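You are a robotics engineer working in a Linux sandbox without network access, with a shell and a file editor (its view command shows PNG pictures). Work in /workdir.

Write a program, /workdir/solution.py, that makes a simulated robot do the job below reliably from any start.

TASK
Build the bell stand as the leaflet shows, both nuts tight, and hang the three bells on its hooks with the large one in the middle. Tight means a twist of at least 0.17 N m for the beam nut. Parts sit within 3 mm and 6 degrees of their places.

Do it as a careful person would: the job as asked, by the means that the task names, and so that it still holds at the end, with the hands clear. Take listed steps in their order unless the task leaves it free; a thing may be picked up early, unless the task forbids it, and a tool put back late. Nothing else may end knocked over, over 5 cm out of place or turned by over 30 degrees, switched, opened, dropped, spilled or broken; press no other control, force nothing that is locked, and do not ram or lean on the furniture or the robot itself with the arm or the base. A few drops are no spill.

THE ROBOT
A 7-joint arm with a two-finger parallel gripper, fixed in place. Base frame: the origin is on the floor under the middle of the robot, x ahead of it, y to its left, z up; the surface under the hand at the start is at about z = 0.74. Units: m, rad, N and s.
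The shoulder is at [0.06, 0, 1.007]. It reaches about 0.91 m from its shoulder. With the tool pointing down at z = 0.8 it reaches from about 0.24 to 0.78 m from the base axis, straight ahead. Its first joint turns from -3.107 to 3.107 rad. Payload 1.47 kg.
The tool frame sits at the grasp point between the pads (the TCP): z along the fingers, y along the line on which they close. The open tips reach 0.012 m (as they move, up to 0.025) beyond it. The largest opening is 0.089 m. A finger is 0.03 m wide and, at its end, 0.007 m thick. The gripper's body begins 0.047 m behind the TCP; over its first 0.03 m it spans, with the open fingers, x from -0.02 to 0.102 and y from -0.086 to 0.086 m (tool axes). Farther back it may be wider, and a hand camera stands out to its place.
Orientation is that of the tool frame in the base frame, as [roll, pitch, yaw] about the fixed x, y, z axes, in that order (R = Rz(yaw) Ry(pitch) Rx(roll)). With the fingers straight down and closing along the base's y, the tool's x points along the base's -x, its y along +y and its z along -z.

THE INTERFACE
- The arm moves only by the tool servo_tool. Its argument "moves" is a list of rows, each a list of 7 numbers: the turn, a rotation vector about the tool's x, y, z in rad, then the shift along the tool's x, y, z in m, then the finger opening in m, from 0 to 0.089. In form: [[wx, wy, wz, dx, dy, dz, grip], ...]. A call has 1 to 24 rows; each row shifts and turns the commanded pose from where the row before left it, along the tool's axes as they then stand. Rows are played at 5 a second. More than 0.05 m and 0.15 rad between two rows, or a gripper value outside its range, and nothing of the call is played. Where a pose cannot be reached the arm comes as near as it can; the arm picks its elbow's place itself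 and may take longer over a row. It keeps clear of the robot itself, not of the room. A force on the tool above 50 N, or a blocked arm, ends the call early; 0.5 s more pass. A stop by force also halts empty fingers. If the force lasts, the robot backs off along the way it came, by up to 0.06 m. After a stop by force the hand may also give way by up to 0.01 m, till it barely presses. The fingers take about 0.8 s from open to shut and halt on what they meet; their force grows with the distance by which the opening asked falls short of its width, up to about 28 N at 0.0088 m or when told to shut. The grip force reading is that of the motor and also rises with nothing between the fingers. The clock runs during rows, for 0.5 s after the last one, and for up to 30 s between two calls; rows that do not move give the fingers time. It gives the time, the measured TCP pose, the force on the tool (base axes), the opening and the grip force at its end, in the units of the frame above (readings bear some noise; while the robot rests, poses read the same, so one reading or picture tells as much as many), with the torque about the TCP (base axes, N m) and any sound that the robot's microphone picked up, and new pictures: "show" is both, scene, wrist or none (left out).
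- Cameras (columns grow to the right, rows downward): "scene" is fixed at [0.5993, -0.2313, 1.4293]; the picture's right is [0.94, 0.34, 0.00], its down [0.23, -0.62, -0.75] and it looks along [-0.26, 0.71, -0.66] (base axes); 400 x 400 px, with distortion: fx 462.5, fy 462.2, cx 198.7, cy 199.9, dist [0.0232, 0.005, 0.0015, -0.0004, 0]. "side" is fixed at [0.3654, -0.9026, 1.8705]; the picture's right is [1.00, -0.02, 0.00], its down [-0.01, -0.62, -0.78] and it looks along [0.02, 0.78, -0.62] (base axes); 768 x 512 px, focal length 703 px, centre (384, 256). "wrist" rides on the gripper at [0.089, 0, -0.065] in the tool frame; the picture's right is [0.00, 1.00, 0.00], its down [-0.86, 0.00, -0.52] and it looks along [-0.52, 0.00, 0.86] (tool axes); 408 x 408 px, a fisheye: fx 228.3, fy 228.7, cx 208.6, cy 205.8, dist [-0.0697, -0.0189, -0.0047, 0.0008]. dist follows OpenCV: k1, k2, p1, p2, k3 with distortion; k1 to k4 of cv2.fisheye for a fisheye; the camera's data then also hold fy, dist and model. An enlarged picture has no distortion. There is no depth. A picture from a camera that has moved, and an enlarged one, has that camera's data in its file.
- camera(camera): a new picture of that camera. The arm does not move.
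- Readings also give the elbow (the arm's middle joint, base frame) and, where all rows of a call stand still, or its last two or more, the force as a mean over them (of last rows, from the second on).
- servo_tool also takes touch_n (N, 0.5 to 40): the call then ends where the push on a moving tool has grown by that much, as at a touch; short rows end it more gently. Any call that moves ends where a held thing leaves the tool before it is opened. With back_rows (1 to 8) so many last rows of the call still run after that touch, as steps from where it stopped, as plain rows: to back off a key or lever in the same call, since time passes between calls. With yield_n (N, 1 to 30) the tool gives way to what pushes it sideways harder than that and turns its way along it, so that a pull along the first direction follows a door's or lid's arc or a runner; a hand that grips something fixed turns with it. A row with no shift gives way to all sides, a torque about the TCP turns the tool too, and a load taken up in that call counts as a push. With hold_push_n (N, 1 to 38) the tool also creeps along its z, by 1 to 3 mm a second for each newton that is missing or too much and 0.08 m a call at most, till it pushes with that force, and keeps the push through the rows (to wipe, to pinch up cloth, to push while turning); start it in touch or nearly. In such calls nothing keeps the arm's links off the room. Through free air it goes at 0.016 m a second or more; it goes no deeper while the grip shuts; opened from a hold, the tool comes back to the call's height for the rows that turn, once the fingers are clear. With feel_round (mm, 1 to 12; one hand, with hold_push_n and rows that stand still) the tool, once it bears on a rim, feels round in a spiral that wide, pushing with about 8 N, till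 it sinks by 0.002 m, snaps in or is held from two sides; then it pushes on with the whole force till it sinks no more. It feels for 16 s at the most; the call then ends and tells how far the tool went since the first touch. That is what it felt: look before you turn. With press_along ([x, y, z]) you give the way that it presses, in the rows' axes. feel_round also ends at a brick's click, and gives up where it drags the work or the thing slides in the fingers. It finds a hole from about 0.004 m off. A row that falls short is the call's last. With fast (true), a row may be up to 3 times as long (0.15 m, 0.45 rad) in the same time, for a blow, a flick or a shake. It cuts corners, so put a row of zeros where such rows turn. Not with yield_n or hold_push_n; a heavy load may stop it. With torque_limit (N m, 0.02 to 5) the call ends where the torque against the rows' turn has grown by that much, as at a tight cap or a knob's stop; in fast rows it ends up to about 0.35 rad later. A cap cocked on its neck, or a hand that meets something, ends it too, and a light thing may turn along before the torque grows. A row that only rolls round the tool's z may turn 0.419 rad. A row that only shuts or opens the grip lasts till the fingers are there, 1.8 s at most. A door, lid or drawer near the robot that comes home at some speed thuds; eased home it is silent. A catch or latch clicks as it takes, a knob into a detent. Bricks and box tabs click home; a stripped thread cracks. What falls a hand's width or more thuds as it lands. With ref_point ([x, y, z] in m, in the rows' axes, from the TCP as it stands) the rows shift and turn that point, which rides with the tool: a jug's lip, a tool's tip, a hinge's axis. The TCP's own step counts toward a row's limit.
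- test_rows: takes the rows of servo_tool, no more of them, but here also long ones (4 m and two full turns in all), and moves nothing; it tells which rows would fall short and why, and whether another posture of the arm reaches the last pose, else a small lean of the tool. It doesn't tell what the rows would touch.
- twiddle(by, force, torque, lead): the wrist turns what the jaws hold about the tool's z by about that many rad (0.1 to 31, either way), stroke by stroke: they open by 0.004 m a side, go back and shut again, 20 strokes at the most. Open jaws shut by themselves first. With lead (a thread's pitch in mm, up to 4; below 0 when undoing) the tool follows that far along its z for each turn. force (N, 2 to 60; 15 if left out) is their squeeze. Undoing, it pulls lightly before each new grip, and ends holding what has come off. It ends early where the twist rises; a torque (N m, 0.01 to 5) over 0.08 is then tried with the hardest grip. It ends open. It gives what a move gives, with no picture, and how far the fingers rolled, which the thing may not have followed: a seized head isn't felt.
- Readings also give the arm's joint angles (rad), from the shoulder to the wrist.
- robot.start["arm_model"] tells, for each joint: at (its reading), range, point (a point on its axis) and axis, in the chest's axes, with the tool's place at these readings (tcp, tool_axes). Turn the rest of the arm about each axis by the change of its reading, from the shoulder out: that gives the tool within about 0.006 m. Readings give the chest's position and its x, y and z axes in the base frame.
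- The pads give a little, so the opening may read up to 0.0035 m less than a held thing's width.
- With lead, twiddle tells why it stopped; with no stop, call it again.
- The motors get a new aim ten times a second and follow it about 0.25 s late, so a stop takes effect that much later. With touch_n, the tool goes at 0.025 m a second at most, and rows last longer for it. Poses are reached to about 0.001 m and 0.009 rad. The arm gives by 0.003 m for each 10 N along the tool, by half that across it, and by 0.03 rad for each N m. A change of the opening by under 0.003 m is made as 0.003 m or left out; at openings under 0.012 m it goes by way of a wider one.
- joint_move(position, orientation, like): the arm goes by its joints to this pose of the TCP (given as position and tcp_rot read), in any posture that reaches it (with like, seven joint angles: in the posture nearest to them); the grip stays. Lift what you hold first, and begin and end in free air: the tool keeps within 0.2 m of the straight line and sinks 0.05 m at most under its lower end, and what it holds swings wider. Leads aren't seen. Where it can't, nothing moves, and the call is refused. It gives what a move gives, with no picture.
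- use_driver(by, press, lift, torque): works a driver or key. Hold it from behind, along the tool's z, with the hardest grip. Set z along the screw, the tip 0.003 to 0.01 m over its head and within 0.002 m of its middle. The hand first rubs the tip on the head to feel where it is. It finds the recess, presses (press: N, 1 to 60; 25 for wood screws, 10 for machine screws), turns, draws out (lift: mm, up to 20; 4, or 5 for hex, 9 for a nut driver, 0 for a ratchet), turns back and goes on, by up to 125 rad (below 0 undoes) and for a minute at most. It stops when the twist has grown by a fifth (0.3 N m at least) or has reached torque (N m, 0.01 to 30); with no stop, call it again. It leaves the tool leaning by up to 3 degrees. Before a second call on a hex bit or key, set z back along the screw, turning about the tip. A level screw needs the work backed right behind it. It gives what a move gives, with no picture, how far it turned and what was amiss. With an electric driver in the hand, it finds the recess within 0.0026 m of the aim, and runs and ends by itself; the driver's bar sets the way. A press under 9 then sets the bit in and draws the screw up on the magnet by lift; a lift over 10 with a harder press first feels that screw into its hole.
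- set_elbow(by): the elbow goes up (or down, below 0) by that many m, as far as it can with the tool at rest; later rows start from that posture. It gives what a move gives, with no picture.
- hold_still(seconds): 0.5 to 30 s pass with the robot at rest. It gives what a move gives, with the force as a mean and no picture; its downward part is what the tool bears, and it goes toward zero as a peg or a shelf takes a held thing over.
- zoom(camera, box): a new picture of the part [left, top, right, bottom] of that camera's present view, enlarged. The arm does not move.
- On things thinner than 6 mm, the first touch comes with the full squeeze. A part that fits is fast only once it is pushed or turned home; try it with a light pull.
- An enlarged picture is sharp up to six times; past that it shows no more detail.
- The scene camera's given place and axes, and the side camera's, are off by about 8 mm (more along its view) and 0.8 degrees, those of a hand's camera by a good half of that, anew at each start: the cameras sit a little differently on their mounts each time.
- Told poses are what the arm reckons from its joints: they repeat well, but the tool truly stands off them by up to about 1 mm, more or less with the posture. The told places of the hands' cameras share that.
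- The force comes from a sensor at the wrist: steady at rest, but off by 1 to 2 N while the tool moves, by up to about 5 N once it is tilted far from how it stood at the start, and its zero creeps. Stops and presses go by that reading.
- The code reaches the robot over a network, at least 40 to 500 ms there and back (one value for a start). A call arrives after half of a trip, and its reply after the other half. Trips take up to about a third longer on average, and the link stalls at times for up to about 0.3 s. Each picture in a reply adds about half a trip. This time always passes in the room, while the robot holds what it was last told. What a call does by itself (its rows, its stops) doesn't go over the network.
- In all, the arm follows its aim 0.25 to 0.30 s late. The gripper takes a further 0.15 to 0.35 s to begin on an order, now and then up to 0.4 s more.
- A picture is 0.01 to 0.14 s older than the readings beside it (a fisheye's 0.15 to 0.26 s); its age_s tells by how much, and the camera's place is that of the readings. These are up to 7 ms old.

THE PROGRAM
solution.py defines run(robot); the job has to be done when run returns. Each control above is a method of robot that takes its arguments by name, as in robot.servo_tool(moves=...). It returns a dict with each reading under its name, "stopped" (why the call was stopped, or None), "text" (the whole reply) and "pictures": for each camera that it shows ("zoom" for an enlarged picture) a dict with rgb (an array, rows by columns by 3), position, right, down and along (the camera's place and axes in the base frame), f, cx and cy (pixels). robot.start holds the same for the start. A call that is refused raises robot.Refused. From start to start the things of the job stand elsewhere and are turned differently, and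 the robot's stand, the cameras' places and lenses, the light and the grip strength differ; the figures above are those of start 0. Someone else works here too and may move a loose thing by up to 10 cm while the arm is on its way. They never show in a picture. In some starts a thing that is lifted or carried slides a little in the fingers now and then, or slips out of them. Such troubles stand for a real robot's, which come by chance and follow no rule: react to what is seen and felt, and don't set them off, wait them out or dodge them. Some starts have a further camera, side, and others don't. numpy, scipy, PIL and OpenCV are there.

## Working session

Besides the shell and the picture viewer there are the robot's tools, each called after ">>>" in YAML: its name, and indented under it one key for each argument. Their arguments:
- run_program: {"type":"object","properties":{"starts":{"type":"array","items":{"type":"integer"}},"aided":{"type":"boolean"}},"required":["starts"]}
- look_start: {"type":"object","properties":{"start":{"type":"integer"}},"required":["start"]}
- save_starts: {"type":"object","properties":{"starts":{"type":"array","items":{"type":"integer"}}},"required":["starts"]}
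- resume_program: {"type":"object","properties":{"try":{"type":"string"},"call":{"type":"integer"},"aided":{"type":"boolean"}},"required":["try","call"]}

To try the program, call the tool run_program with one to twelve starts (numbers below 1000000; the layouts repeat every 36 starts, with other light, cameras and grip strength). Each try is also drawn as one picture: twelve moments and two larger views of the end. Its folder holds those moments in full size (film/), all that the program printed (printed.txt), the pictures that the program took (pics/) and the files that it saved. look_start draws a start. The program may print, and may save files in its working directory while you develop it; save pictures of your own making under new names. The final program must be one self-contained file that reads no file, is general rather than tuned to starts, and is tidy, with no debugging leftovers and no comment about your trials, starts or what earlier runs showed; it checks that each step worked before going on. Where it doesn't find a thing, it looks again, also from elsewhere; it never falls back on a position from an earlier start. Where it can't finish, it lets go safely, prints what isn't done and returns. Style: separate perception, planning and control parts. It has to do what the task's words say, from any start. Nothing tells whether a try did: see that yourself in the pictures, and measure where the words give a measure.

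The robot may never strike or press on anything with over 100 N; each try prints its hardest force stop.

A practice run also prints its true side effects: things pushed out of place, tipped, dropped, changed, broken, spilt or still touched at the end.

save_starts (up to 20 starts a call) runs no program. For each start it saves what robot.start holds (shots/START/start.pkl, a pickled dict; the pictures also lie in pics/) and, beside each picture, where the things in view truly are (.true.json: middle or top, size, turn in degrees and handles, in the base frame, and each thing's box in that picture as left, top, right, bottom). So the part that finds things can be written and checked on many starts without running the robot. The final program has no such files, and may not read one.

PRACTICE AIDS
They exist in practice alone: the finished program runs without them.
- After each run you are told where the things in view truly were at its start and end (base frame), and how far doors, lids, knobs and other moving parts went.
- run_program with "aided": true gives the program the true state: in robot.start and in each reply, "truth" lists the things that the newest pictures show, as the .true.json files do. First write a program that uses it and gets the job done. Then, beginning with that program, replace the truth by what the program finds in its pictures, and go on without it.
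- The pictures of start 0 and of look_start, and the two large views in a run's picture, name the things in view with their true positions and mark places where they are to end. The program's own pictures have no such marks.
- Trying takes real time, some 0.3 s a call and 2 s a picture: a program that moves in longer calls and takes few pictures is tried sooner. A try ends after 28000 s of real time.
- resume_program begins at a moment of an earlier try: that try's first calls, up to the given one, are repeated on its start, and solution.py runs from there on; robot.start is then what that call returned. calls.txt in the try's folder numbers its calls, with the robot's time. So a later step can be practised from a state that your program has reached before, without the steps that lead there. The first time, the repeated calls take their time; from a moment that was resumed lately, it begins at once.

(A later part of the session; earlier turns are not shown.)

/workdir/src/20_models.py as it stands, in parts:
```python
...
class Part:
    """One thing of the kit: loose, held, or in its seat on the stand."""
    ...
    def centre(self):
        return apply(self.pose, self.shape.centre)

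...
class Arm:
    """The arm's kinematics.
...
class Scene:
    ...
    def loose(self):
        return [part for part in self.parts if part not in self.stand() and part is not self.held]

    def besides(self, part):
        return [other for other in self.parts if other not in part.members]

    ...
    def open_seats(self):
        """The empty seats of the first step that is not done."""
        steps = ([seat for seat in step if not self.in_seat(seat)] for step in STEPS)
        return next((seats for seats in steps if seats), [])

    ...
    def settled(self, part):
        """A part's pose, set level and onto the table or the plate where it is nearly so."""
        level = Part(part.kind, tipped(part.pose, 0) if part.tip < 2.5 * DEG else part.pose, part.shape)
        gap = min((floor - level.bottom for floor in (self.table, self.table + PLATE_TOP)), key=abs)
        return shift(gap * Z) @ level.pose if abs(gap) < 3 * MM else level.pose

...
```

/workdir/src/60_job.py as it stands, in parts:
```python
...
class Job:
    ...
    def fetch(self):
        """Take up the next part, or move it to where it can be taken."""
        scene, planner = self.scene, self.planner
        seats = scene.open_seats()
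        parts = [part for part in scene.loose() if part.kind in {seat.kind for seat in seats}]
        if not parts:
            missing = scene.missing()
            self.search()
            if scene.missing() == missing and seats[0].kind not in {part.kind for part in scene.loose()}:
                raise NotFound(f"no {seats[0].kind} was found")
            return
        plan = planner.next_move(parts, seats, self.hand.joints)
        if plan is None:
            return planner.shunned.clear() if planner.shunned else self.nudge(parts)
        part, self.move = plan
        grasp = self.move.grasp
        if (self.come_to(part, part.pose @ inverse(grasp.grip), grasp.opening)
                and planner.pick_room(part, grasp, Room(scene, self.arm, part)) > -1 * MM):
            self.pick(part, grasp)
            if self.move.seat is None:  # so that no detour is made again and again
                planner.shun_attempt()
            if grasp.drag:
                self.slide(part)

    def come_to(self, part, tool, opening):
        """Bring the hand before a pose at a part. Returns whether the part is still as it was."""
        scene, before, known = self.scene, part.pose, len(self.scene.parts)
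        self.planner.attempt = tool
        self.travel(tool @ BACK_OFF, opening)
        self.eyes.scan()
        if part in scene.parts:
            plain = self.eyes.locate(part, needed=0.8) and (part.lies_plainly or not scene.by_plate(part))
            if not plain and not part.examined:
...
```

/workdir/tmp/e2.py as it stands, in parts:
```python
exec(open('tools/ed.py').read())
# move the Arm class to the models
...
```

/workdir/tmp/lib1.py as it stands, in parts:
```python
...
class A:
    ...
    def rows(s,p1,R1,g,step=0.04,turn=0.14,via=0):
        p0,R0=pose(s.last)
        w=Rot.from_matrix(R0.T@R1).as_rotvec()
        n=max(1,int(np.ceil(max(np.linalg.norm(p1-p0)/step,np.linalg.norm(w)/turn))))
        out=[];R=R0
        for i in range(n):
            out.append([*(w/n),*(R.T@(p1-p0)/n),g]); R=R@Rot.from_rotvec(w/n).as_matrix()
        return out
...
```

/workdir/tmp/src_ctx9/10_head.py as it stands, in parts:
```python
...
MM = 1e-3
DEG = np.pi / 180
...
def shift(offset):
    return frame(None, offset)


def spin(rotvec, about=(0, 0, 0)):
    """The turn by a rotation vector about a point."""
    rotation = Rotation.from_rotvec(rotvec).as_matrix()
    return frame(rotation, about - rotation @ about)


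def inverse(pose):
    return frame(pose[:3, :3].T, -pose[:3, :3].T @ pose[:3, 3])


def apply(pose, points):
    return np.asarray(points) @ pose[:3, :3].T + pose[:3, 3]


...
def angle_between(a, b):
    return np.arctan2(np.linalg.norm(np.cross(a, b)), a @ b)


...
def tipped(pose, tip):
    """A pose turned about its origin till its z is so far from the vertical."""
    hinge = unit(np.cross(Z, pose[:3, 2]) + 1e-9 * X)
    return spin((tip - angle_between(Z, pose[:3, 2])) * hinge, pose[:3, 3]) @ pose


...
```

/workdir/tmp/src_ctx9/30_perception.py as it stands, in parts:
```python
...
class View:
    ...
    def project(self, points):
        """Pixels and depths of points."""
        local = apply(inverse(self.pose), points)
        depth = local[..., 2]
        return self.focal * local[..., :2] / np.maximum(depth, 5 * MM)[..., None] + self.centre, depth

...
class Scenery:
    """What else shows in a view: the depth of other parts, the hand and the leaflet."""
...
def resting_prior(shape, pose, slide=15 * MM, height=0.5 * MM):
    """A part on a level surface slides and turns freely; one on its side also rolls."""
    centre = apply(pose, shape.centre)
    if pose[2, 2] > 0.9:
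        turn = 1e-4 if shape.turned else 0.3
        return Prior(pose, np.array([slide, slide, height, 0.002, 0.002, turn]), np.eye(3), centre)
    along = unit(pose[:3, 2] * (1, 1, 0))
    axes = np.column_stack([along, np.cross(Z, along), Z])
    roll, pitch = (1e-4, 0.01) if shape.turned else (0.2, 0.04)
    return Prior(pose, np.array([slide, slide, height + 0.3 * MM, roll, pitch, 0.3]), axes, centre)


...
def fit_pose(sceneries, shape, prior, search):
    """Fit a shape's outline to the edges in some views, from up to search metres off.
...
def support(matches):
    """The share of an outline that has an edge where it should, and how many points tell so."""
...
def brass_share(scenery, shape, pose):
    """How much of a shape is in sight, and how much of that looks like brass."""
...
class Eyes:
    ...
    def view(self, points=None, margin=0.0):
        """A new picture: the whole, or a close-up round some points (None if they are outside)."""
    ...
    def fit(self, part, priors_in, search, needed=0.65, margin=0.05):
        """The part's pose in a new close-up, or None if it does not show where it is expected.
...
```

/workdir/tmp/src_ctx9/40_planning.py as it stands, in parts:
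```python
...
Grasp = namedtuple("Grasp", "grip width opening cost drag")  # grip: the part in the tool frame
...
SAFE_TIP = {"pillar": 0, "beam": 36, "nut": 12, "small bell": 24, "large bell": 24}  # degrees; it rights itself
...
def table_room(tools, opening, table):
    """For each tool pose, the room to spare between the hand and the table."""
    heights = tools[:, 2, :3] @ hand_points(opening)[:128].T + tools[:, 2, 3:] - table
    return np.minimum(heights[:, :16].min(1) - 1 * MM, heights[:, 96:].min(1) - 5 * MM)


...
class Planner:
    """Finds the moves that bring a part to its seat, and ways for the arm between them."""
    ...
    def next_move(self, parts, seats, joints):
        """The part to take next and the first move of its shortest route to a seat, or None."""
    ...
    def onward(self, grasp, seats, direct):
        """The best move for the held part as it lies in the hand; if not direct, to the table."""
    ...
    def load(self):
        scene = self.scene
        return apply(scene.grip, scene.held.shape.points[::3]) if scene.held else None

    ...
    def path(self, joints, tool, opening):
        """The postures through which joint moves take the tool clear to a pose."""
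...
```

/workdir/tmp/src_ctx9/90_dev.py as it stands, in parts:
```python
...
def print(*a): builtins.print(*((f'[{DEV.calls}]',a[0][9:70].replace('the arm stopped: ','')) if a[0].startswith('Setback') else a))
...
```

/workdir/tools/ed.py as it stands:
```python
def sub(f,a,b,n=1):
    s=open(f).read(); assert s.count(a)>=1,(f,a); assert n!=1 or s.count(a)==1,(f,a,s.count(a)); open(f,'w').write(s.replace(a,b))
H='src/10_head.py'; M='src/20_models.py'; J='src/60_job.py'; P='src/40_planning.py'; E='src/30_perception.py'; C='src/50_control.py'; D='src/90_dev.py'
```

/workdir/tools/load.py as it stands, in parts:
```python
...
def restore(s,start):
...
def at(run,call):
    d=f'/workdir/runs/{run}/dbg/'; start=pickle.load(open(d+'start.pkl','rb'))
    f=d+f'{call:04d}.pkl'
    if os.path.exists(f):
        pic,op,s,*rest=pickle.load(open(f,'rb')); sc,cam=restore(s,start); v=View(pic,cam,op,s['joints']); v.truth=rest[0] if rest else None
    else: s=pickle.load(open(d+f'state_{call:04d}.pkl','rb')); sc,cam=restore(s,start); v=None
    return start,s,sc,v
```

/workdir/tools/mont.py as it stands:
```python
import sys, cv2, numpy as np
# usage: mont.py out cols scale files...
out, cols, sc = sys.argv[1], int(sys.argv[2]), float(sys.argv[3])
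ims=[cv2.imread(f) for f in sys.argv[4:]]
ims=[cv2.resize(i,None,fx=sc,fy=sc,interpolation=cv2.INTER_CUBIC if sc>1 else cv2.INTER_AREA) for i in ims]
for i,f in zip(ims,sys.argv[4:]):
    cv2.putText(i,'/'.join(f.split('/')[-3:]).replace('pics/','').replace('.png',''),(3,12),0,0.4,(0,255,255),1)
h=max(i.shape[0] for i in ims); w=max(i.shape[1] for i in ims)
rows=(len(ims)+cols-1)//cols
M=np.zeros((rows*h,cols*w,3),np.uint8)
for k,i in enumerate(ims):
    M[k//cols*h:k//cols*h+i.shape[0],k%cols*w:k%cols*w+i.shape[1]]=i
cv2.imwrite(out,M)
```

```bash
cd /workdir && sed -n 400,775p src/30_perception.py
```

```text
                continue
            covered, visible = (cv2.matchTemplate(image, mask, cv2.TM_CCORR) for image in (brass, ground))
            overlap = covered / (area + 2 * (visible - covered) + 0.3 * (mask.sum() - visible))
            _, score, _, corner = cv2.minMaxLoc(overlap)
            moved = view.hit(pixel + (np.array(corner) - pad - low) / scale, middle[2])
            scored.append((score, shift(moved - middle) @ pose))
        chosen = []
        for score, pose in sorted(scored, key=lambda entry: -entry[0]):
            if len(chosen) < each and all(np.linalg.norm(turn_between(pose, other)) > 28 * DEG
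                                          for _, _, other in chosen):
                chosen.append((score, kind, pose))
        guesses += chosen
    return sorted(guesses, key=lambda guess: -guess[0])


def identify(scenery, point, kinds, height_error=0.7 * MM):
    """The part that best explains the brass round a point, or None."""
    guesses = guess_poses(scenery, point, kinds)
    best, best_merit = None, 0.0
    for overlap, kind, pose in guesses[:8]:
        if overlap < 0.55 * guesses[0][0]:
            break
        shape = SHAPES[kind]
        prior = resting_prior(shape, pose, height=height_error)
        pose, matches = fit_pose([scenery], shape, prior, 4 * MM + 2 * height_error)
        if kind in BELLS and support(matches)[0] > 0.55:
            pose, matches = fit_ring([scenery], shape, resting_prior(shape, pose))
        agreement, count = support(matches)
        visible, brassy = brass_share(scenery, shape, pose)
        merit = agreement ** 2 * overlap
        if agreement > 0.74 and count > 25 and visible > 0.55 and brassy > 0.85 and merit > best_merit:
            best, best_merit = Part(kind, pose), merit
    return best


def edge_evidence(scenery, reach):
    """For each pixel and each of eight directions, from 0 to 1, whether a new edge is that near.

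    Two more layers tell where there may be brass, and where there may be bare table. Where
    something else shows, all are in between.
    """
    view, scene = scenery.view, scenery.scene
    shade = cv2.GaussianBlur(np.log(view.image[..., :3] + 15), (0, 0), 1.0)
    shade = np.dstack([shade.mean(2), *(1.5 * (shade[..., k] - shade[..., 2]) for k in (0, 1))])
    dx, dy = (cv2.Sobel(shade, cv2.CV_32F, k, 1 - k) for k in (1, 0))
    edges = cv2.Canny((1e3 * dx).astype(np.int16), (1e3 * dy).astype(np.int16), 120, 240, L2gradient=True)
    directions = np.arctan2(2 * (dx * dy).sum(2), (dx * dx - dy * dy).sum(2))
    known = np.zeros_like(edges)
    for part in scenery.parts:
        for pixel in outline(view, part.shape, part.pose)[1]:
            cv2.circle(known, np.round(pixel).astype(int).tolist(), 2, 1, -1)
    layers = []
    for direction in np.arange(8) * np.pi / 4:
        fitting = (edges > 0) & (known == 0) & (np.cos(directions - direction) > np.cos(45 * DEG))
        layers.append(np.exp(-(cv2.distanceTransform(np.uint8(~fitting), cv2.DIST_L2, 3) / reach) ** 2))
    brass = view.image[..., 3]
    layers += [cv2.dilate(brass, np.ones((3, 3))), np.where(scenery.open_ground, 1 - brass, 0.8)]
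    evidence = np.dstack(layers)
    others = Scenery(view, scene, [part for part in scenery.parts if part.kind != "base"])
    evidence[~others.open_ground] = [0.45] * 8 + [0.7] * 2
    evidence[[0, -1]] = evidence[:, [0, -1]] = [0.35] * 8 + [0.5] * 2
    return evidence


def sweep(sceneries, shape, spots, count=14):
    """The resting poses at some spots whose outlines have the most edges in all the views."""
    middle, found = np.median(spots, axis=0), []
    offsets = (spots - middle).astype(np.float32)
    maps = [edge_evidence(s, 3 * MM * s.view.focal / s.view.project(middle)[1]) for s in sceneries]
    for rest in shape.rests + shape.leans:
        pose, scores = shift(middle) @ rest, np.zeros(len(spots))
        for scenery, evidence in zip(sceneries, maps):
            view = scenery.view
            points, _, normals, inner = outline(view, shape, pose)
            pick = np.flatnonzero(~inner)[::max((~inner).sum() // 24, 1)]
            layers = np.round(np.arctan2(normals[pick, 1], normals[pick, 0]) * 8 / np.pi).astype(int) % 8
            layers = np.concatenate([layers, np.repeat([8, 9], len(pick[::2]))])
            rim = apply(inverse(view.pose) @ pose, points[pick])
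            across = np.pad(normals[pick[::2]], ((0, 0), (0, 1))) * MM
            local = np.vstack([rim, rim[::2] - 2 * across, rim[::2] + 4 * across]).astype(np.float32)
            local = local + (offsets @ view.pose[:3, :3]).astype(np.float32)[:, None]
            scale = view.focal / np.maximum(local[..., 2], 5 * MM)
            u, v = (np.clip(scale * local[..., k] + view.centre[k] + 0.5, 0, view.size[k] - 1).astype(int)
                    for k in (0, 1))
            scores += evidence[v, u, layers].sum(1) / max(len(layers), 1)
        for _ in range(3):
            best = scores.argmax()
            found.append((scores[best], shift(offsets[best]) @ pose))
            scores[np.linalg.norm(spots - spots[best], axis=1) < 0.015] = 0
    chosen = []
    for _, pose in sorted(found, key=lambda entry: -entry[0]):
        alike = [other for other in chosen if np.linalg.norm(apply(pose - other, shape.centre)) < 0.02]
        if len(chosen) < count and len(alike) < count // 2 and not any(
                np.linalg.norm(turn_between(pose, other)) < 20 * DEG for other in alike):
            chosen.append(pose)
    return chosen


def free_fit(sceneries, part, poses):
    """The best fit of a part that may lie any way, starting from each of some poses.

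    Returns the share of its outline that has edges, each view being allowed a little play, and its pose.
    """
    shape, best, scene = part.shape, (0.0, None), sceneries[0].scene
    others = cKDTree(np.vstack([other.points for other in sceneries[0].parts] + [-Z]))
    for pose in poses:
        for search in (8 * MM, 3 * MM):
            prior = Prior(pose, np.repeat([8 * MM, 0.25], 3), np.eye(3), apply(pose, shape.centre))
            pose, matches = fit_pose(sceneries, shape, prior, search)
        if part.kind in BELLS and support(matches)[0] > 0.55:
            pose, matches = fit_ring(sceneries, shape, prior._replace(pose=pose))
        points = apply(pose, shape.points)
        depth = np.maximum(scene.table - points[:, 2], -sceneries[0].leaflet.distance(points)).max()
        agreement, count = support(matches)
        if (agreement > 0.7 * best[0] and count > 40 and depth < 5 * MM
                and (others.query(points)[0] < 2 * MM).mean() < 0.25):
            play = prior._replace(pose=pose, sigmas=np.repeat([0.3 * MM, 1e-3], 3))
            agreement = support([fit_pose([scenery], shape, play, 0)[1][0] for scenery in sceneries])[0]
            best = max(best, (agreement, pose), key=lambda entry: entry[0])
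    return best


def calibrate(camera, base, views, matches, table):
    """Fit the camera's mount, the joints' offsets and the base's pose to its edges in some views.

    Each view is allowed a little play. Returns the table's height; the rest is set in place.
    """
    prior = resting_prior(base.shape, shift((table - base.bottom) * Z) @ base.pose, 0.03, 0.3 * MM)
    sigmas = np.concatenate([np.repeat([6 * MM, 0.01], 3), [2 * MM], prior.sigmas, [0.004] * 5,
                             *[np.repeat([0.12 * MM, 0.0005], 3)] * len(matches)])

    def settle(values):
        camera.error, camera.arm.offsets = values[:6], np.pad(values[13:18], 1)
        base.pose = shift(values[6] * Z) @ displaced(prior, values[7:13])
        for view in views:
            view.tool = camera.arm.amend(view.told_tool, view.joints)
        return table + values[6]

    def misses(scaled):
        values = scaled * sigmas
        settle(values)
        rows = [scaled] + [(view.tool - view.told_tool)[:3, 3] / (1.5 * MM) for view in views]
        for match, play in zip(matches, values[18:].reshape(-1, 6)):
            pose = shift(play[:3]) @ spin(play[3:], match.view.tool[:3, 3]) @ base.pose
            pixels, depth = match.view.project(apply(pose, match.points))
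            miss = ((pixels - match.pixels) * match.normals).sum(1) * depth / match.view.focal
            weights = match.weights / (1 + match.offsets ** 2)
            rows.append(miss / (0.15 * MM) * np.sqrt(6 * weights / max(weights.sum(), 20)))
        return np.concatenate(rows)

    return settle(least_squares(misses, np.zeros(len(sigmas)), method="lm").x * sigmas)


def whiteness(views, points, leaflet=None):
    """How much lighter than the table some points look, from 0 to 1; 0.5 where they don't show."""
    total, seen = np.zeros((2, len(points)))
    for view in views:
        eye, (pixels, depth) = view.pose[:3, 3], view.project(points)
        weight = view.sample(view.free, pixels, False) * (depth > 0.1)
        weight = weight / np.maximum(np.linalg.norm(points - eye, axis=1), 0.1) ** 6
        if leaflet is not None:
            weight *= ~leaflet.hides(eye, points)
        total += weight * np.clip(view.sample(view.light, pixels) - 1.4, 0, 1)
        seen += weight
    return np.where(seen > 0, total / np.maximum(seen, 1e-6), 0.5).astype(np.float32)


def find_leaflet(views, table):
    """The leaflet's pose, from its bright front edge on the dark table, or None."""
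    cell, half = 4 * MM, 275
    axis = (np.arange(2 * half + 1) - half) * cell
    ground = np.dstack([*np.meshgrid(axis, axis), np.full((len(axis),) * 2, table)])
    white = whiteness(views, ground.reshape(-1, 3)).reshape(ground.shape[:2])
    width = int(round(LEAFLET_WIDTH / cell))
    end = width // 2
    best = (0.35, None)
    for bearing in np.arange(-180, 180, 1.0):
        turning = cv2.getRotationMatrix2D((half, half), bearing, 1)
        turned = cv2.warpAffine(white, turning, white.shape, borderValue=0.5)[:, half:]
        strip, spot = cv2.blur(turned, (3, width - 4)), cv2.blur(turned, (3, 5))
        behind, corner = np.roll(strip, -2, 1), np.roll(spot, -3, 1)
        edges = [behind - np.roll(strip, 2, 1)]
        edges += [np.roll(corner, side * (end - 3), 0) - np.roll(corner, side * (end + 3), 0)
                  for side in (-1, 1)]
        _, score, _, (x, y) = cv2.minMaxLoc(0.6 * np.minimum.reduce(edges) + 0.4 * edges[0])
        if score > best[0]:
            best = (score, spin(bearing * DEG * Z) @ shift([x * cell, (y - half) * cell, table]))
    return best[1]


def find_wall(views, leaflet):
    """A pose on the table's back edge, x into the wall; at the leaflet's back if none shows."""
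    depths, beside = np.arange(-8, 60) * 3 * MM + LEAFLET_DEPTH, np.arange(-0.6, 0.6, 0.01)
    grid = np.array(list(itertools.product(depths, beside[np.abs(beside) > 0.23], [0])))
    best = (0.1, leaflet @ shift(LEAFLET_DEPTH * X))
    for turn in np.arange(-4, 4.1, 0.5) * DEG:
        pose = leaflet @ spin(turn * Z)
        white = whiteness(views, apply(pose, grid), leaflet_solid(leaflet, 15 * MM))
        profile = white.reshape(len(depths), -1).mean(1)
        rise = profile[4:] - profile[:-4]
        if rise.max() > best[0]:
            best = (rise.max(), pose @ shift(depths[rise.argmax() + 2] * X))
    return best[1]


class Eyes:
    """Takes pictures with the hand camera and keeps the scene in step with them."""

    def __init__(self, robot, hand, scene):
        self.robot, self.hand, self.scene = robot, hand, scene
        self.camera = HandCamera(robot.start, hand.arm)

    def view(self, points=None, margin=0.0):
        """A new picture: the whole, or a close-up round some points (None if they are outside)."""
        self.hand.settle()
        if points is None:
            picture = self.robot.camera(camera="wrist")["pictures"]["wrist"]
        else:
            around = margin * np.vstack([np.eye(3), -np.eye(3)])
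            box = self.camera.zoom_box(self.hand.pose, (points[:, None] + around).reshape(-1, 3))
            if box is None:
                return None
            picture = self.robot.zoom(camera="wrist", box=box)["pictures"]["zoom"]
        view = View(picture, self.camera, self.hand.width, self.hand.joints)
        if self.scene.held:
            self.scene.held.pose = view.tool @ self.scene.grip
        return view

    def size_up(self, views):
        """Find the leaflet, the wall and, roughly, the base. Returns whether all were found."""
        scene = self.scene
        self.camera.tint = np.median([view.tint for view in views])
        scene.leaflet = find_leaflet(views, scene.table)
        if scene.leaflet is None:
            return False
        scene.wall = find_wall(views, scene.leaflet)
        patches = [(scenery, point, radius) for scenery in (Scenery(view, scene) for view in views)
                   for point, radius in brass_patches(scenery) if radius > 0.07]
        for scenery, point, _ in sorted(patches, key=lambda patch: patch[0].view.project(patch[1])[1]):
            base = identify(scenery, point, ["base"], 6 * MM)
            if base:
                scene.parts = [base]
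                return True
        return False

    def calibrate(self, views):
        """Calibrate on views of the base from different sides. Returns whether they served."""
        scene, base = self.scene, self.scene.first("base")
        for search, height in ((20 * MM, 8 * MM), (6 * MM, 2 * MM), (2 * MM, 0.5 * MM)):
            prior = resting_prior(base.shape, base.pose, height=height)
            fits = [fit_pose([Scenery(view, scene, [])], base.shape, prior, search)[1] for view in views]
            good = [matches[0] for matches in fits if support(matches)[0] > 0.7]
            if len(good) < 4:
                return False
            scene.table = calibrate(self.camera, base, views, good, scene.table)
        return True

    def scan(self):
        """Drop the loose parts that have left their places, and add those that have turned up.

        Returns the places of brass that could not be made out.
        """
        scene, view = self.scene, self.view()
        confirmed, tried, unexplained = [], [], []
        for part in scene.loose():
            visible, brassy = brass_share(Scenery(view, scene, scene.besides(part)), part.shape, part.pose)
            if visible > 0.4 and view.project(part.centre)[1] < 0.55:
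                if brassy < 0.75 and not (part.examined and brassy > 0.4):
                    scene.lose(part)
                else:
                    confirmed.append(part)
        while len(tried) < 12:
            patches = [(point, radius) for point, radius in brass_patches(Scenery(view, scene))
                       if all(np.linalg.norm(point - other) > 0.015 for other in tried)]
            kinds = set(scene.missing()) | {part.kind for part in scene.loose() if part not in confirmed}
            if not patches or not kinds:
                break
            point, radius = patches[0]
            tried.append(point)
            if not scene.missing() and np.linalg.norm(point - view.tool[:3, 3]) > 0.35:
                continue
            close = self.view(point[None], 1.3 * radius + 0.015)
            part = close and identify(Scenery(close, scene), point, sorted(kinds))
            if part and self.admit(part, confirmed):
                confirmed.append(part)
            else:
                unexplained.append(point)
        return unexplained

    def admit(self, part, confirmed):
        """Add a part to the scene, in place of one of its kind that may have been moved."""
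        scene = self.scene
        if part.kind not in scene.missing():
            doubtful = [other for other in scene.loose() if other.kind == part.kind and other not in confirmed]
            gone = min(doubtful, key=lambda other: np.linalg.norm(other.centre - part.centre))
            if np.linalg.norm(gone.centre - part.centre) > 0.16:
                return False
            scene.parts.remove(gone)
        scene.parts.append(part)
        return True

    def examine(self, views, part, place, radius):
        """Fit a part to views from several sides, however it lies round a place.

        Returns the share of its outline that has edges there.
        """
        scene = self.scene
        sceneries = [Scenery(view, scene, scene.besides(part)) for view in views if view]
        if len(sceneries) < 2:
            return 0.0
        poses = sweep(sceneries, part.shape, scene.landing_spots(part.kind, place, radius))
        poses += [scene.seat_pose(seat) @ spin(turn * Z) for seat in scene.open_seats()
                  for turn in (0, np.pi) if seat.kind == part.kind]
        agreement, pose = free_fit(sceneries, part, poses + [part.pose])
        if pose is not None:
            part.pose, part.examined = pose, True
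            part.pose = scene.settled(part)
        return agreement

    def fit(self, part, priors_in, search, needed=0.65, margin=0.05):
        """The part's pose in a new close-up, or None if it does not show where it is expected.

        priors_in gives the likely poses for a view. Small changes are tried first, and a larger
        one has to fit better by a margin.
        """
        view = self.view(part.points[::10], search + (12 if part is self.scene.held else 4) * MM)
        if view is None:
            return None
        scenery, best = Scenery(view, self.scene, self.scene.besides(part)), None
        priors = priors_in(view)
        for prior, reach in [(priors[0], 1.5 * MM), (priors[0], 5 * MM)] + [(p, search) for p in priors]:
            pose, matches = fit_pose([scenery], part.shape, prior, reach)
            agreement, count = support(matches)
            if agreement > needed and count > 20 and brass_share(scenery, part.shape, pose)[1] > 0.8:
                best, needed = pose, agreement + margin
            if needed > 0.88 + margin:
                break
        return best

    def locate(self, part, search=6 * MM, needed=0.65):
        """Measure where a part rests. Returns whether it was found."""
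        prior = resting_prior(part.shape, self.scene.settled(part))
        pose = self.fit(part, lambda view: [prior], search, needed)
        if pose is not None and part.kind == "base":
            self.scene.move_base(pose)
        if pose is not None:
            part.pose = pose
            part.pose = shift(max(self.scene.table - part.bottom, 0) * Z) @ pose
        return pose is not None

    def check_stand(self):
        """Measure where the stand is. Returns whether it was found."""
        return self.locate(self.scene.whole_stand())

    def check_seat(self, part):
        """Measure a part on the stand. Returns whether it sits as it should."""
        seat = self.scene.seat_pose(part.seat)
        pose = self.fit(part, lambda view: seated_priors(part, seat), 4 * MM)
        if pose is None or not self.scene.is_seated(pose, part.seat):
            return False
        part.pose = seat if part.kind == "pillar" else pose
        return True

    def check_grip(self):
        """Measure how the held part lies in the hand. Returns whether it could be made out."""
        scene, part = self.scene, self.scene.held
        self.hand.settle()
        part.pose = self.hand.pose @ scene.grip
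        pose = self.fit(part, lambda view: held_priors(part.pose, view.tool), 7 * MM, margin=0.1)
        if pose is not None:
            part.pose, scene.grip = pose, scene.grip @ inverse(part.pose) @ pose
        return pose is not None
```

```bash
cd /workdir && ls runs/029_start58/dbg | grep -E "^0(050|153|159|171|177)"; python3 tools/mont.py tmp/m.png 4 1 runs/029_start58/dbg/0050_idnut.jpg runs/029_start58/dbg/0153_fitnut.jpg runs/029_start58/dbg/0159_fitnut.jpg runs/029_start58/dbg/0171_fitnut.jpg; cat tools/load.py
```

```text
0050.pkl
0050_idnut.jpg
0153.pkl
0153_fitnut.jpg
0159.pkl
0159_fitnut.jpg
0171.pkl
0171_fitnut.jpg
0177.pkl
0177_fitnutBAD.jpg
import glob, pickle, sys, os, time, json
for f in sorted(glob.glob('/workdir/src/[1-8]*.py')): exec(compile(open(f).read(),f,'exec'))
np.set_printoptions(suppress=True,linewidth=200,precision=4)
def overlay(view,parts,colour=(0,255,0),im=None):
    if im is None: im=view.image[...,2::-1].clip(0,255).astype(np.uint8).copy()
    for p in parts:
        for u in outline(view,p.shape,p.pose)[1]: im[int(u[1]+.5),int(u[0]+.5)]=colour
    return im
def sheet(ims,cols,path='/workdir/tmp/a.png',size=None):
    if size: ims=[cv2.resize(i,(size,int(size*i.shape[0]/i.shape[1])),interpolation=cv2.INTER_AREA) for i in ims]
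    h=max(i.shape[0] for i in ims); w=max(i.shape[1] for i in ims)
    ims=[np.pad(i,((0,h-i.shape[0]),(0,w-i.shape[1]),(0,0))) for i in ims]; ims+=[ims[0]*0]*(-len(ims)%cols)
    cv2.imwrite(path,np.vstack([np.hstack(ims[i:i+cols]) for i in range(0,len(ims),cols)]))
def restore(s,start):
    sc=Scene(); cam=HandCamera(start,Arm(start))
    sc.parts=[Part(k,p) for k,p,_ in s['parts']]
    for p,x in zip(sc.parts,s['parts']): p.seat=Seat(*x[2]) if x[2] else None
    sc.held=None if s['held'] is None else sc.parts[s['held']]
    sc.grip,sc.table,sc.leaflet,sc.wall=s['grip'],s['table'],s['leaflet'],s['wall']
    if s['ground']: sc.ground=Solid.__new__(Solid); sc.ground.__dict__.update(s['ground'])
    cam.error,cam.tint=s['error'][:6],s['tint']; cam.arm.offsets=s.get('offsets',np.zeros(7))
    return sc,cam
def at(run,call):
    d=f'/workdir/runs/{run}/dbg/'; start=pickle.load(open(d+'start.pkl','rb'))
    f=d+f'{call:04d}.pkl'
    if os.path.exists(f):
        pic,op,s,*rest=pickle.load(open(f,'rb')); sc,cam=restore(s,start); v=View(pic,cam,op,s['joints']); v.truth=rest[0] if rest else None
    else: s=pickle.load(open(d+f'state_{call:04d}.pkl','rb')); sc,cam=restore(s,start); v=None
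    return start,s,sc,v
```

View /workdir/tmp/m.png

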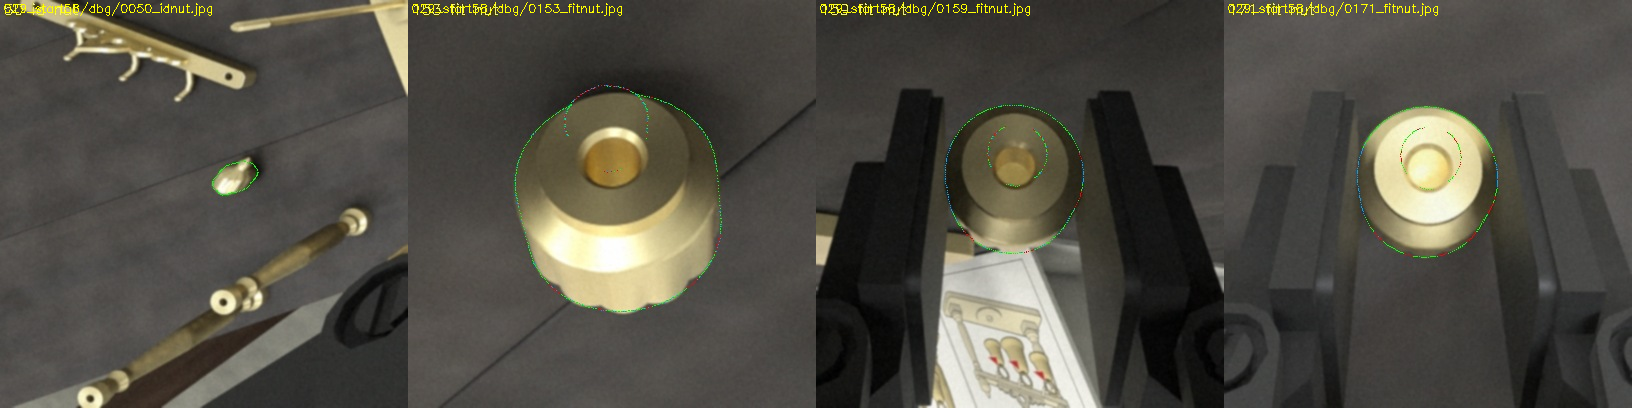

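```bash
cd /workdir && export OPENBLAS_NUM_THREADS=1 && cat > tmp/flip.py <<'EOF'
exec(open('/workdir/tools/load.py').read())
import re
def best(sc,v,part,pose):
    s=Scenery(v,sc,sc.besides(part)); pr=resting_prior(part.shape,pose)
    fits=[fit_pose([s],part.shape,pr,r) for r in (1.5*MM,5*MM)]
    f=max(fits,key=lambda f:support(f[1])[0]); return f[0],support(f[1])[0]
for run in sorted(glob.glob('/workdir/runs/02[5-9]_*')):
    run=os.path.basename(run)
    for l in open(f'/workdir/runs/{run}/log.txt'):
        m=re.match(r'\[(\d+) \d+s\] fit nut   \[\s*([\d.]+).* tilt ([\d.]+) ERR \[(.*?)\]',l)
        if not m or not 80<float(m[3])<100: continue
        call=int(m[1]); st,s,sc,v=at(run,call)
        part=min([p for p in sc.loose() if p.kind=='nut'],key=lambda p:np.linalg.norm(v.project(p.centre)[0]-v.size/2))
        pose,a=best(sc,v,part,sc.settled(part))
        fl=spin(np.pi*Z,apply(pose,11.5*MM*Z))@pose
        p2,b=best(sc,v,part,fl)
        ang=np.degrees(angle_between(v.pose[:3,3]-part.centre,pose[:3,2]))
        print(run[4:],call,f'{a:.2f} {b:.2f} d={a-b:.2f} ang {ang:.0f}','WRONG' if np.linalg.norm(eval('['+m[4]+']'))>6 else '')
EOF
python3 tmp/flip.py > tmp/flip.txt; wc -l tmp/flip.txt; sort -t= -k2 -n tmp/flip.txt | head -30
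```

```text
146 tmp/flip.txt
start58 153 0.81 0.90 d=-0.09 ang 35 WRONG
start37 257 0.84 0.91 d=-0.07 ang 33 WRONG
start25 290 0.93 0.89 d=0.04 ang 46 
start53 216 0.92 0.88 d=0.04 ang 32 
start9 161 0.92 0.89 d=0.04 ang 32 
start18 213 0.91 0.86 d=0.05 ang 33 
start25 222 0.92 0.87 d=0.05 ang 32 
start25 311 0.94 0.89 d=0.05 ang 46 
start48 187 0.91 0.86 d=0.05 ang 33 
start60 262 0.93 0.88 d=0.05 ang 32 
start36 141 0.92 0.86 d=0.06 ang 33 
start38 235 0.92 0.86 d=0.06 ang 33 
start55 188 0.91 0.85 d=0.06 ang 33 
start55 288 0.92 0.86 d=0.06 ang 33 
start37 149 0.93 0.86 d=0.07 ang 33 
start37 314 0.92 0.85 d=0.07 ang 33 
start43 143 0.92 0.85 d=0.07 ang 33 
start44 355 0.91 0.85 d=0.07 ang 148 
start45 156 0.90 0.83 d=0.07 ang 33 
start14 152 0.92 0.84 d=0.08 ang 32 
start14 270 0.93 0.84 d=0.08 ang 33 
start47 265 0.90 0.81 d=0.08 ang 35 
start50 143 0.92 0.84 d=0.08 ang 34 
start52 233 0.92 0.84 d=0.08 ang 34 
start16 139 0.94 0.84 d=0.09 ang 34 
start44 221 0.92 0.83 d=0.09 ang 34 
start44 377 0.92 0.83 d=0.09 ang 150 
start47 184 0.92 0.83 d=0.09 ang 35 
start48 267 0.93 0.83 d=0.09 ang 33 
start50 261 0.92 0.83 d=0.09 ang 34 
```

```bash
cd /workdir && grep -h "identify.*'nut'" runs/02[5-9]_*/log.txt | sed -E 's/.*ERR \[([^]]*)\].*array\(\[ *([0-9.]+) *, *([0-9.]+).*/\2 \3 \1/' | sort -n | head -30; python3 tools/mont.py tmp/m.png 4 1 runs/029_start38/dbg/0157_fitnut.jpg runs/029_start38/dbg/0165_fitnut.jpg runs/029_start38/dbg/0170_fitnut.jpg runs/029_start38/dbg/0177_fitnut.jpg
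```

```text
0.73 86. -0.2, -0.9, 0.3
0.74 144. -11.2, 9.4, -0.7
0.74 162. -11.0, 1.6, -0.0
0.78 198. 0.3, 2.6, -0.5
0.79 121. 0.2, -0.5, -0.5
0.79 53. -1.2, 2.4, -0.5
0.8 142. 0.4, 1.0, -0.8
0.8 154. -10.6, 8.6, -0.8
0.8 163. 0.4, 0.4, -0.2
0.8 168. 0.3, 12.5, -0.4
0.8 202. -3.3, -0.1, 3.0
0.8 207. -0.7, 0.8, -0.2
0.81 135. 4.8, -1.7, -0.4
0.81 136. -0.7, -3.2, -0.7
0.81 439.5 0.6, -0.2, -0.7
0.82 138. -1.4, 0.1, -0.3
0.82 210. -3.3, 0.1, 3.2
0.82 96. 1.9, 0.4, -0.4
0.83 234. -4.7, 0.4, 3.0
0.83 245. 1.7, 1.1, -0.3
0.83 247. 0.7, -0.2, -0.4
0.84 139. -0.7, 0.7, -0.5
0.84 206. -1.0, 1.8, -0.4
0.84 215. 1.5, 1.5, -1.0
0.84 230. 0.2, 0.0, -0.2
0.85 209. 0.3, -1.0, -1.0
0.85 220. 0.1, -0.8, -0.9
0.86 135. -0.4, 0.6, -0.1
0.86 163. 0.0, 0.5, -0.3
0.86 183.5 0.9, 1.7, 4.7
```

View /workdir/tmp/m.png

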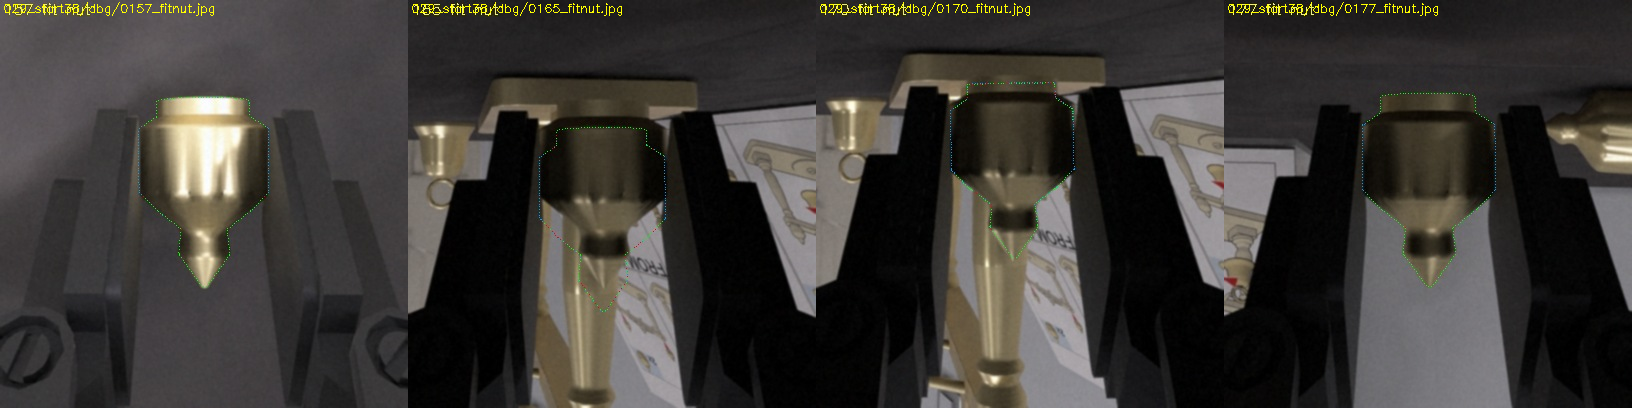

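```bash
cd /workdir && cat > tmp/held.py <<'EOF'
import glob,re,numpy as np
n=0;rows=[]
for f in sorted(glob.glob('/workdir/runs/02[3-9]_*/log.txt')):
    for l in open(f):
        m=re.match(r'\[(\d+) \d+s\] fit (.*?) held (BAD)? *\[\s*([\d.]+)\s+([\d.]+)\s*\] *(\[.*?\])? *moved \[(.*?)\] \[(.*?)\].*ERR \[(.*?)\]',l)
        if not m: continue
        n+=1
        mv=np.array(m[7].split(),float); tr=np.array(m[8].split(),float); err=np.array(eval('['+m[9]+']'))
        if m[3] or np.linalg.norm(mv)>2.5 or np.linalg.norm(tr)>5 or np.linalg.norm(err)>3.2:
            first=eval(m[6])[0] if m[6] else None
            rows.append(f"{f.split('/')[3]} {m[1]} {m[2]} {m[3] or ''} sup {m[4]} n {m[5]} first {first} moved {np.linalg.norm(mv):.1f} turn {np.linalg.norm(tr):.0f} err {np.linalg.norm(err):.1f}")
print(n); print('\n'.join(rows))
EOF
python3 tmp/held.py
```

```text
1299
023_start14 149 pillar  sup 0.99 n 42.3 first None moved 2.9 turn 1 err 0.8
023_start14 363 nut BAD sup 0.21 n 110.2 first 0.21 moved 3.7 turn 2 err 12.9
023_start14 487 nut BAD sup 0. n 2. first 0.0 moved 1.0 turn 0 err 27.1
023_start15 69 pillar  sup 0.93 n 171. first 0.41 moved 12.3 turn 2 err 1.0
023_start15 284 beam  sup 0.99 n 109.2 first None moved 4.0 turn 0 err 0.4
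023_start15 308 nut  sup 0.97 n 100. first 0.2 moved 19.5 turn 1 err 1.2
023_start18 185 pillar  sup 0.92 n 174.8 first 0.25 moved 20.3 turn 2 err 0.6
023_start18 831 nut BAD sup 0.52 n 184.8 first 0.52 moved 0.3 turn 1 err 1.2
023_start8 142 pillar  sup 0.67 n 169. first 0.67 moved 22.5 turn 13 err 1.6
023_start8 148 pillar  sup 0.86 n 122.8 first 0.25 moved 23.2 turn 11 err 0.5
023_start8 231 nut  sup 0.74 n 72.1 first 0.59 moved 5.6 turn 0 err 3.7
023_start8 302 nut  sup 0.95 n 307.2 first 0.85 moved 2.4 turn 12 err 4.8
023_start8 306 nut  sup 0.95 n 306.2 first None moved 0.2 turn 0 err 4.8
023_start9 155 pillar  sup 0.88 n 215. first 0.72 moved 31.0 turn 18 err 7.0
023_start9 163 pillar  sup 0.92 n 190.6 first 0.67 moved 18.0 turn 10 err 0.1
023_start9 172 pillar  sup 0.92 n 175.7 first 0.74 moved 7.1 turn 4 err 18.1
023_start9 178 pillar  sup 0.91 n 147. first None moved 0.7 turn 0 err 16.3
024_start19 401 nut BAD sup 0. n 0. first 0.0 moved 0.0 turn 0 err 25.7
024_start20 118 beam  sup 0.98 n 207. first 0.81 moved 20.3 turn 0 err 1.5
024_start20 365 nut  sup 0.99 n 101. first 0.28 moved 20.4 turn 5 err 1.1
024_start22 103 pillar BAD sup 0.42 n 99.6 first 0.42 moved 3.2 turn 2 err 15.3
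024_start22 109 pillar  sup 0.9 n 168. first 0.16 moved 15.8 turn 7 err 0.5
024_start22 275 beam  sup 0.95 n 89.7 first None moved 6.3 turn 1 err 0.8
024_start22 595 small bell  sup 0.91 n 295.8 first None moved 6.0 turn 1 err 1.5
024_start25 68 pillar  sup 0.98 n 89.1 first None moved 0.1 turn 0 err 3.6
024_start3 122 beam  sup 0.99 n 109.7 first None moved 5.8 turn 0 err 1.0
024_start3 164 nut  sup 0.93 n 246. first 0.0 moved 30.5 turn 2 err 0.7
024_start3 278 nut  sup 0.94 n 217.4 first None moved 3.5 turn 0 err 0.2
024_start3 322 small bell  sup 0.69 n 42.6 first 0.32 moved 18.1 turn 1 err 2.0
024_start3 345 small bell  sup 0.94 n 301. first 0.15 moved 19.1 turn 1 err 1.4
025_start14 166 beam  sup 0.93 n 104.9 first None moved 2.9 turn 0 err 0.5
025_start14 283 nut  sup 0.7 n 246.8 first 0.04 moved 19.3 turn 10 err 1.5
025_start15 74 pillar  sup 0.89 n 148. first 0.14 moved 42.9 turn 19 err 1.8
025_start15 101 pillar  sup 0.95 n 181. first 0.17 moved 21.3 turn 2 err 1.4
025_start15 136 beam  sup 0.95 n 86.1 first None moved 3.5 turn 1 err 0.4
025_start18 130 beam  sup 0.95 n 75.7 first None moved 3.9 turn 0 err 1.5
025_start18 358 small bell  sup 0.96 n 394.4 first 0.14 moved 12.7 turn 0 err 2.0
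025_start8 96 pillar  sup 0.98 n 174. first None moved 2.8 turn 1 err 2.4
025_start8 220 nut  sup 0.97 n 149. first None moved 2.6 turn 0 err 2.0
026_start36 147 nut  sup 0.84 n 326.9 first 0.84 moved 3.2 turn 5 err 1.8
026_start37 65 pillar  sup 0.92 n 161.5 first None moved 1.6 turn 0 err 3.5
026_start37 128 beam  sup 0.97 n 128. first None moved 1.4 turn 0 err 4.0
026_start37 134 beam  sup 0.94 n 75.2 first None moved 0.2 turn 1 err 3.3
026_start37 263 nut  sup 0.85 n 315.1 first 0.85 moved 2.4 turn 2 err 12.8
026_start37 268 nut  sup 0.82 n 320.6 first 0.82 moved 0.4 turn 0 err 12.1
026_start37 320 nut  sup 0.78 n 296.2 first 0.78 moved 2.5 turn 2 err 3.1
026_start37 343 nut  sup 0.94 n 234.3 first None moved 0.9 turn 1 err 4.2
026_start37 349 nut  sup 0.95 n 224.2 first None moved 0.8 turn 1 err 3.2
026_start37 385 nut  sup 0.96 n 214. first None moved 2.6 turn 1 err 3.3
026_start37 425 nut  sup 0.95 n 212. first None moved 2.6 turn 1 err 2.6
026_start37 465 nut  sup 0.98 n 247. first None moved 3.0 turn 1 err 4.1
026_start37 469 nut  sup 0.96 n 252. first None moved 0.5 turn 0 err 3.7
026_start37 487 nut  sup 0.99 n 207. first None moved 2.4 turn 1 err 3.6
026_start37 512 nut  sup 0.99 n 155. first None moved 1.2 turn 1 err 3.6
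026_start37 516 nut  sup 1. n 154. first None moved 0.1 turn 0 err 3.4
026_start37 533 nut  sup 0.95 n 290.5 first None moved 0.9 turn 1 err 3.2
026_start37 582 nut  sup 0.97 n 179. first None moved 1.5 turn 1 err 3.3
026_start37 586 nut  sup 0.97 n 177. first None moved 0.3 turn 1 err 3.9
026_start37 606 nut  sup 0.94 n 233. first None moved 0.0 turn 0 err 3.2
026_start37 627 nut  sup 0.9 n 313.2 first None moved 0.2 turn 1 err 4.0
026_start37 644 nut  sup 0.96 n 231.6 first None moved 1.2 turn 1 err 3.9
026_start37 719 small bell  sup 0.88 n 329.4 first 0.88 moved 1.4 turn 0 err 3.3
026_start41 95 pillar  sup 0.98 n 199. first 0.19 moved 20.7 turn 1 err 1.2
026_start41 127 beam  sup 0.9 n 102. first None moved 5.2 turn 2 err 1.5
026_start41 311 small bell  sup 0.94 n 379.2 first 0.18 moved 12.2 turn 3 err 0.5
026_start41 362 small bell  sup 0.89 n 378.6 first 0.26 moved 20.1 turn 0 err 1.3
026_start43 385 small bell  sup 0.96 n 236.5 first 0.07 moved 12.9 turn 3 err 0.7
026_start44 145 pillar BAD sup 0.05 n 147.4 first 0.05 moved 1.1 turn 1 err 24.9
026_start44 151 pillar BAD sup 0.06 n 178.1 first 0.06 moved 1.3 turn 0 err 23.6
026_start44 207 beam  sup 0.93 n 98.2 first None moved 4.9 turn 0 err 1.7
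026_start44 366 nut  sup 0.92 n 354. first None moved 2.1 turn 6 err 1.6
026_start46 171 nut BAD sup 0.63 n 319.7 first 0.63 moved 1.4 turn 0 err 0.9
027_start48 215 nut  sup 0.96 n 276.5 first 0.04 moved 13.0 turn 0 err 0.4
027_start48 273 nut  sup 0.89 n 313.8 first None moved 2.6 turn 4 err 2.3
027_start57 177 beam  sup 0.96 n 118. first None moved 2.7 turn 1 err 2.2
027_start57 428 small bell  sup 0.81 n 175. first 0.03 moved 15.0 turn 5 err 1.7
029_start14 170 nut  sup 0.91 n 336.5 first None moved 2.8 turn 1 err 0.6
029_start38 165 nut  sup 0.76 n 44.4 first 0.48 moved 6.4 turn 1 err 5.7
029_start38 166 nut  sup 0.82 n 44.4 first 0.82 moved 0.3 turn 0 err 5.5
029_start38 167 nut  sup 0.77 n 44.7 first 0.77 moved 0.4 turn 0 err 5.3
029_start38 168 nut  sup 0.73 n 44.1 first 0.73 moved 1.4 turn 2 err 4.7
029_start38 169 nut  sup 0.72 n 45. first 0.72 moved 0.9 turn 0 err 4.4
029_start38 170 nut  sup 0.85 n 46.5 first 0.74 moved 4.7 turn 2 err 3.8
029_start38 177 nut  sup 1. n 84. first None moved 3.8 turn 4 err 1.1
029_start58 159 nut  sup 0.85 n 298.3 first 0.85 moved 1.0 turn 4 err 11.2
029_start58 171 nut  sup 0.81 n 351.7 first 0.81 moved 0.1 turn 0 err 10.8
029_start59 96 pillar  sup 0.92 n 185. first 0.21 moved 19.8 turn 1 err 0.9
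029_start59 137 beam  sup 0.98 n 102.3 first None moved 4.8 turn 0 err 1.0
029_start59 336 nut  sup 0.95 n 268. first 0.07 moved 18.7 turn 1 err 0.2
029_start60 96 pillar  sup 0.97 n 182. first 0.48 moved 12.9 turn 0 err 1.3
029_start60 350 nut  sup 0.94 n 215.9 first 0.31 moved 9.0 turn 1 err 1.2
```

```bash
cd /workdir && export OPENBLAS_NUM_THREADS=1 && cat > tmp/weak.py <<'EOF'
import glob,re,numpy as np
n=0
for f in sorted(glob.glob('/workdir/runs/02[5-9]_*/log.txt')):
    for l in open(f):
        m=re.match(r'\[(\d+) \d+s\] fit (.*?)   ?\[\s*([\d.]+)\s+([\d.]+)\s*\] *(\[.*?\])? *moved \[(.*?)\]',l)
        if not m or 'held' in m[2] or 'BAD' in m[2]: continue
        n+=1
        if float(m[4])<80 and m[5] and float(m[3])<0.82: print(f.split('/')[3],l[:150].strip())
print(n)
EOF
python3 tmp/weak.py
python3 - <<'EOF'
exec(open('tools/ed.py').read())
sub(E,'''        priors_in gives the likely poses for a view. Small changes are tried first, and a larger
        one has to fit better by a margin.
''','''        priors_in gives the likely poses for a view. Small changes are tried first, and a larger
        one has to fit better by a margin; in clutter, where edges match by chance, by more.
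''')
sub(E,'''            agreement, count = support(matches)
            if agreement > needed and count > 20 and brass_share(scenery, part.shape, pose)[1] > 0.8:
                best, needed = pose, agreement + margin
            if needed > 0.88 + margin:
                break
''','''            agreement, count = support(matches)
            agreement -= 0.15 * (reach > 1.5 * MM and count < 80)
            if agreement > needed and count > 20 and brass_share(scenery, part.shape, pose)[1] > 0.8:
                best, needed = pose, agreement + margin
            if needed > 0.9 + margin:
                break
''')
sub(E,'''        prior = resting_prior(part.shape, self.scene.settled(part))
        pose = self.fit(part, lambda view: [prior], search, needed)
''','''        poses, margin = [self.scene.settled(part)], 0.05
        if part.kind == "nut" and not part.upright:  # end on, it looks much the same either way round
            poses, margin = poses + [spin(np.pi * Z, apply(poses[0], 11.5 * MM * Z)) @ poses[0]], 0.02
        priors = [resting_prior(part.shape, pose) for pose in poses]
        pose = self.fit(part, lambda view: priors, search, needed, margin)
''')
sub(E,'''    if pose[2, 2] > 0.9:
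        turn = 1e-4''','''    if abs(pose[2, 2]) > 0.9:
        turn = 1e-4''')
sub(P,'''        if grasp.drag:
            tips = [part.tip] if part.upright or not stand_up else []
        elif stand_up or part.upright:
            tips = np.arange(0, SAFE_TIP[part.kind] + 1, 12) * DEG
        else:
            tips = [part.shape.tips[1]] + [part.tip] * anyhow
        for tip in tips:
            rest = Part(part.kind, tipped(part.pose, tip))
            pose = shift([*-rest.centre[:2], self.scene.table - rest.bottom]) @ rest.pose
            lack = -table_room((pose @ inverse(grasp.grip))[None], grasp.opening, self.scene.table)[0]
''','''        start, as_it_is = part.pose, [part.tip]
        if part.tip > 170 * DEG and part is not self.scene.held:  # on its head, it has to be laid down
            tool = start @ inverse(grasp.grip)
            start, as_it_is = spin(-np.sign(tool[2, 0]) * 20 * DEG * tool[:3, 1]) @ start, []
        if grasp.drag:
            tips = as_it_is if part.upright or not stand_up else []
        elif stand_up or part.upright:
            tips = np.arange(0, SAFE_TIP[part.kind] + 1, 12) * DEG
        else:
            tips = [part.shape.tips[1]] + as_it_is * anyhow
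        for tip in tips:
            rest = Part(part.kind, tipped(start, tip))
            pose = shift([*-rest.centre[:2], self.scene.table - rest.bottom]) @ rest.pose
            lack = -min(table_room((pose @ inverse(grasp.grip))[None], opening, self.scene.table)[0]
                        for opening in (round(grasp.width, 3), grasp.opening))
''')
EOF
cat > tmp/t10.py <<'EOF'
exec(open('/workdir/tools/load.py').read())
lean=lambda t:round(np.degrees(np.arctan2(t[2,0],-t[2,2])))
for call in (292,332,435,639,738):
    st,s,sc,v=at('029_start58',call) if not os.path.exists(f'/workdir/runs/029_start58/dbg/state_{call:04d}.pkl') else (None,)*4
    if st is None:
        st=pickle.load(open('/workdir/runs/029_start58/dbg/start.pkl','rb')); s=pickle.load(open(f'/workdir/runs/029_start58/dbg/state_{call:04d}.pkl','rb')); sc,cam=restore(s,st)
    pl=Planner(sc,Arm(st)); seats=sc.open_seats(); t=time.time()
    part,m=pl.next_move([p for p in sc.loose() if p.kind=='nut'],seats,s['joints'])
    print(call,round(part.tip/DEG),m.grasp.drag,lean(part.pose@inverse(m.grasp.grip)),'->',lean(m.goal@inverse(m.grasp.grip)),round(Part('nut',m.goal).tip/DEG),round(Part('nut',m.goal).bottom,3),round(m.cost,1),round(time.time()-t,1))
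st=pickle.load(open('/workdir/runs/029_start38/dbg/start.pkl','rb')); s=pickle.load(open(f'/workdir/runs/029_start38/dbg/state_0165.pkl','rb')); sc,cam=restore(s,st)
pl=Planner(sc,Arm(st)); m=pl.onward(Grasp(*s['move'][0]),sc.open_seats(),True); print(m.goal[:3,3],m.cost)
EOF
python3 tmp/t10.py
```

```text
1594
292 177 False 30 -> -61 92 0.759 3.6 0.6
332 178 False 45 -> -45 92 0.75 2.9 0.6
435 179 False 30 -> -59 92 0.755 3.1 0.8
639 179 False -18 -> 70 92 0.766 6.0 0.6
738 180 False -15 -> 73 92 0.769 4.9 0.4
[0.1179 0.5465 0.7429] 3.3171404930830786
```

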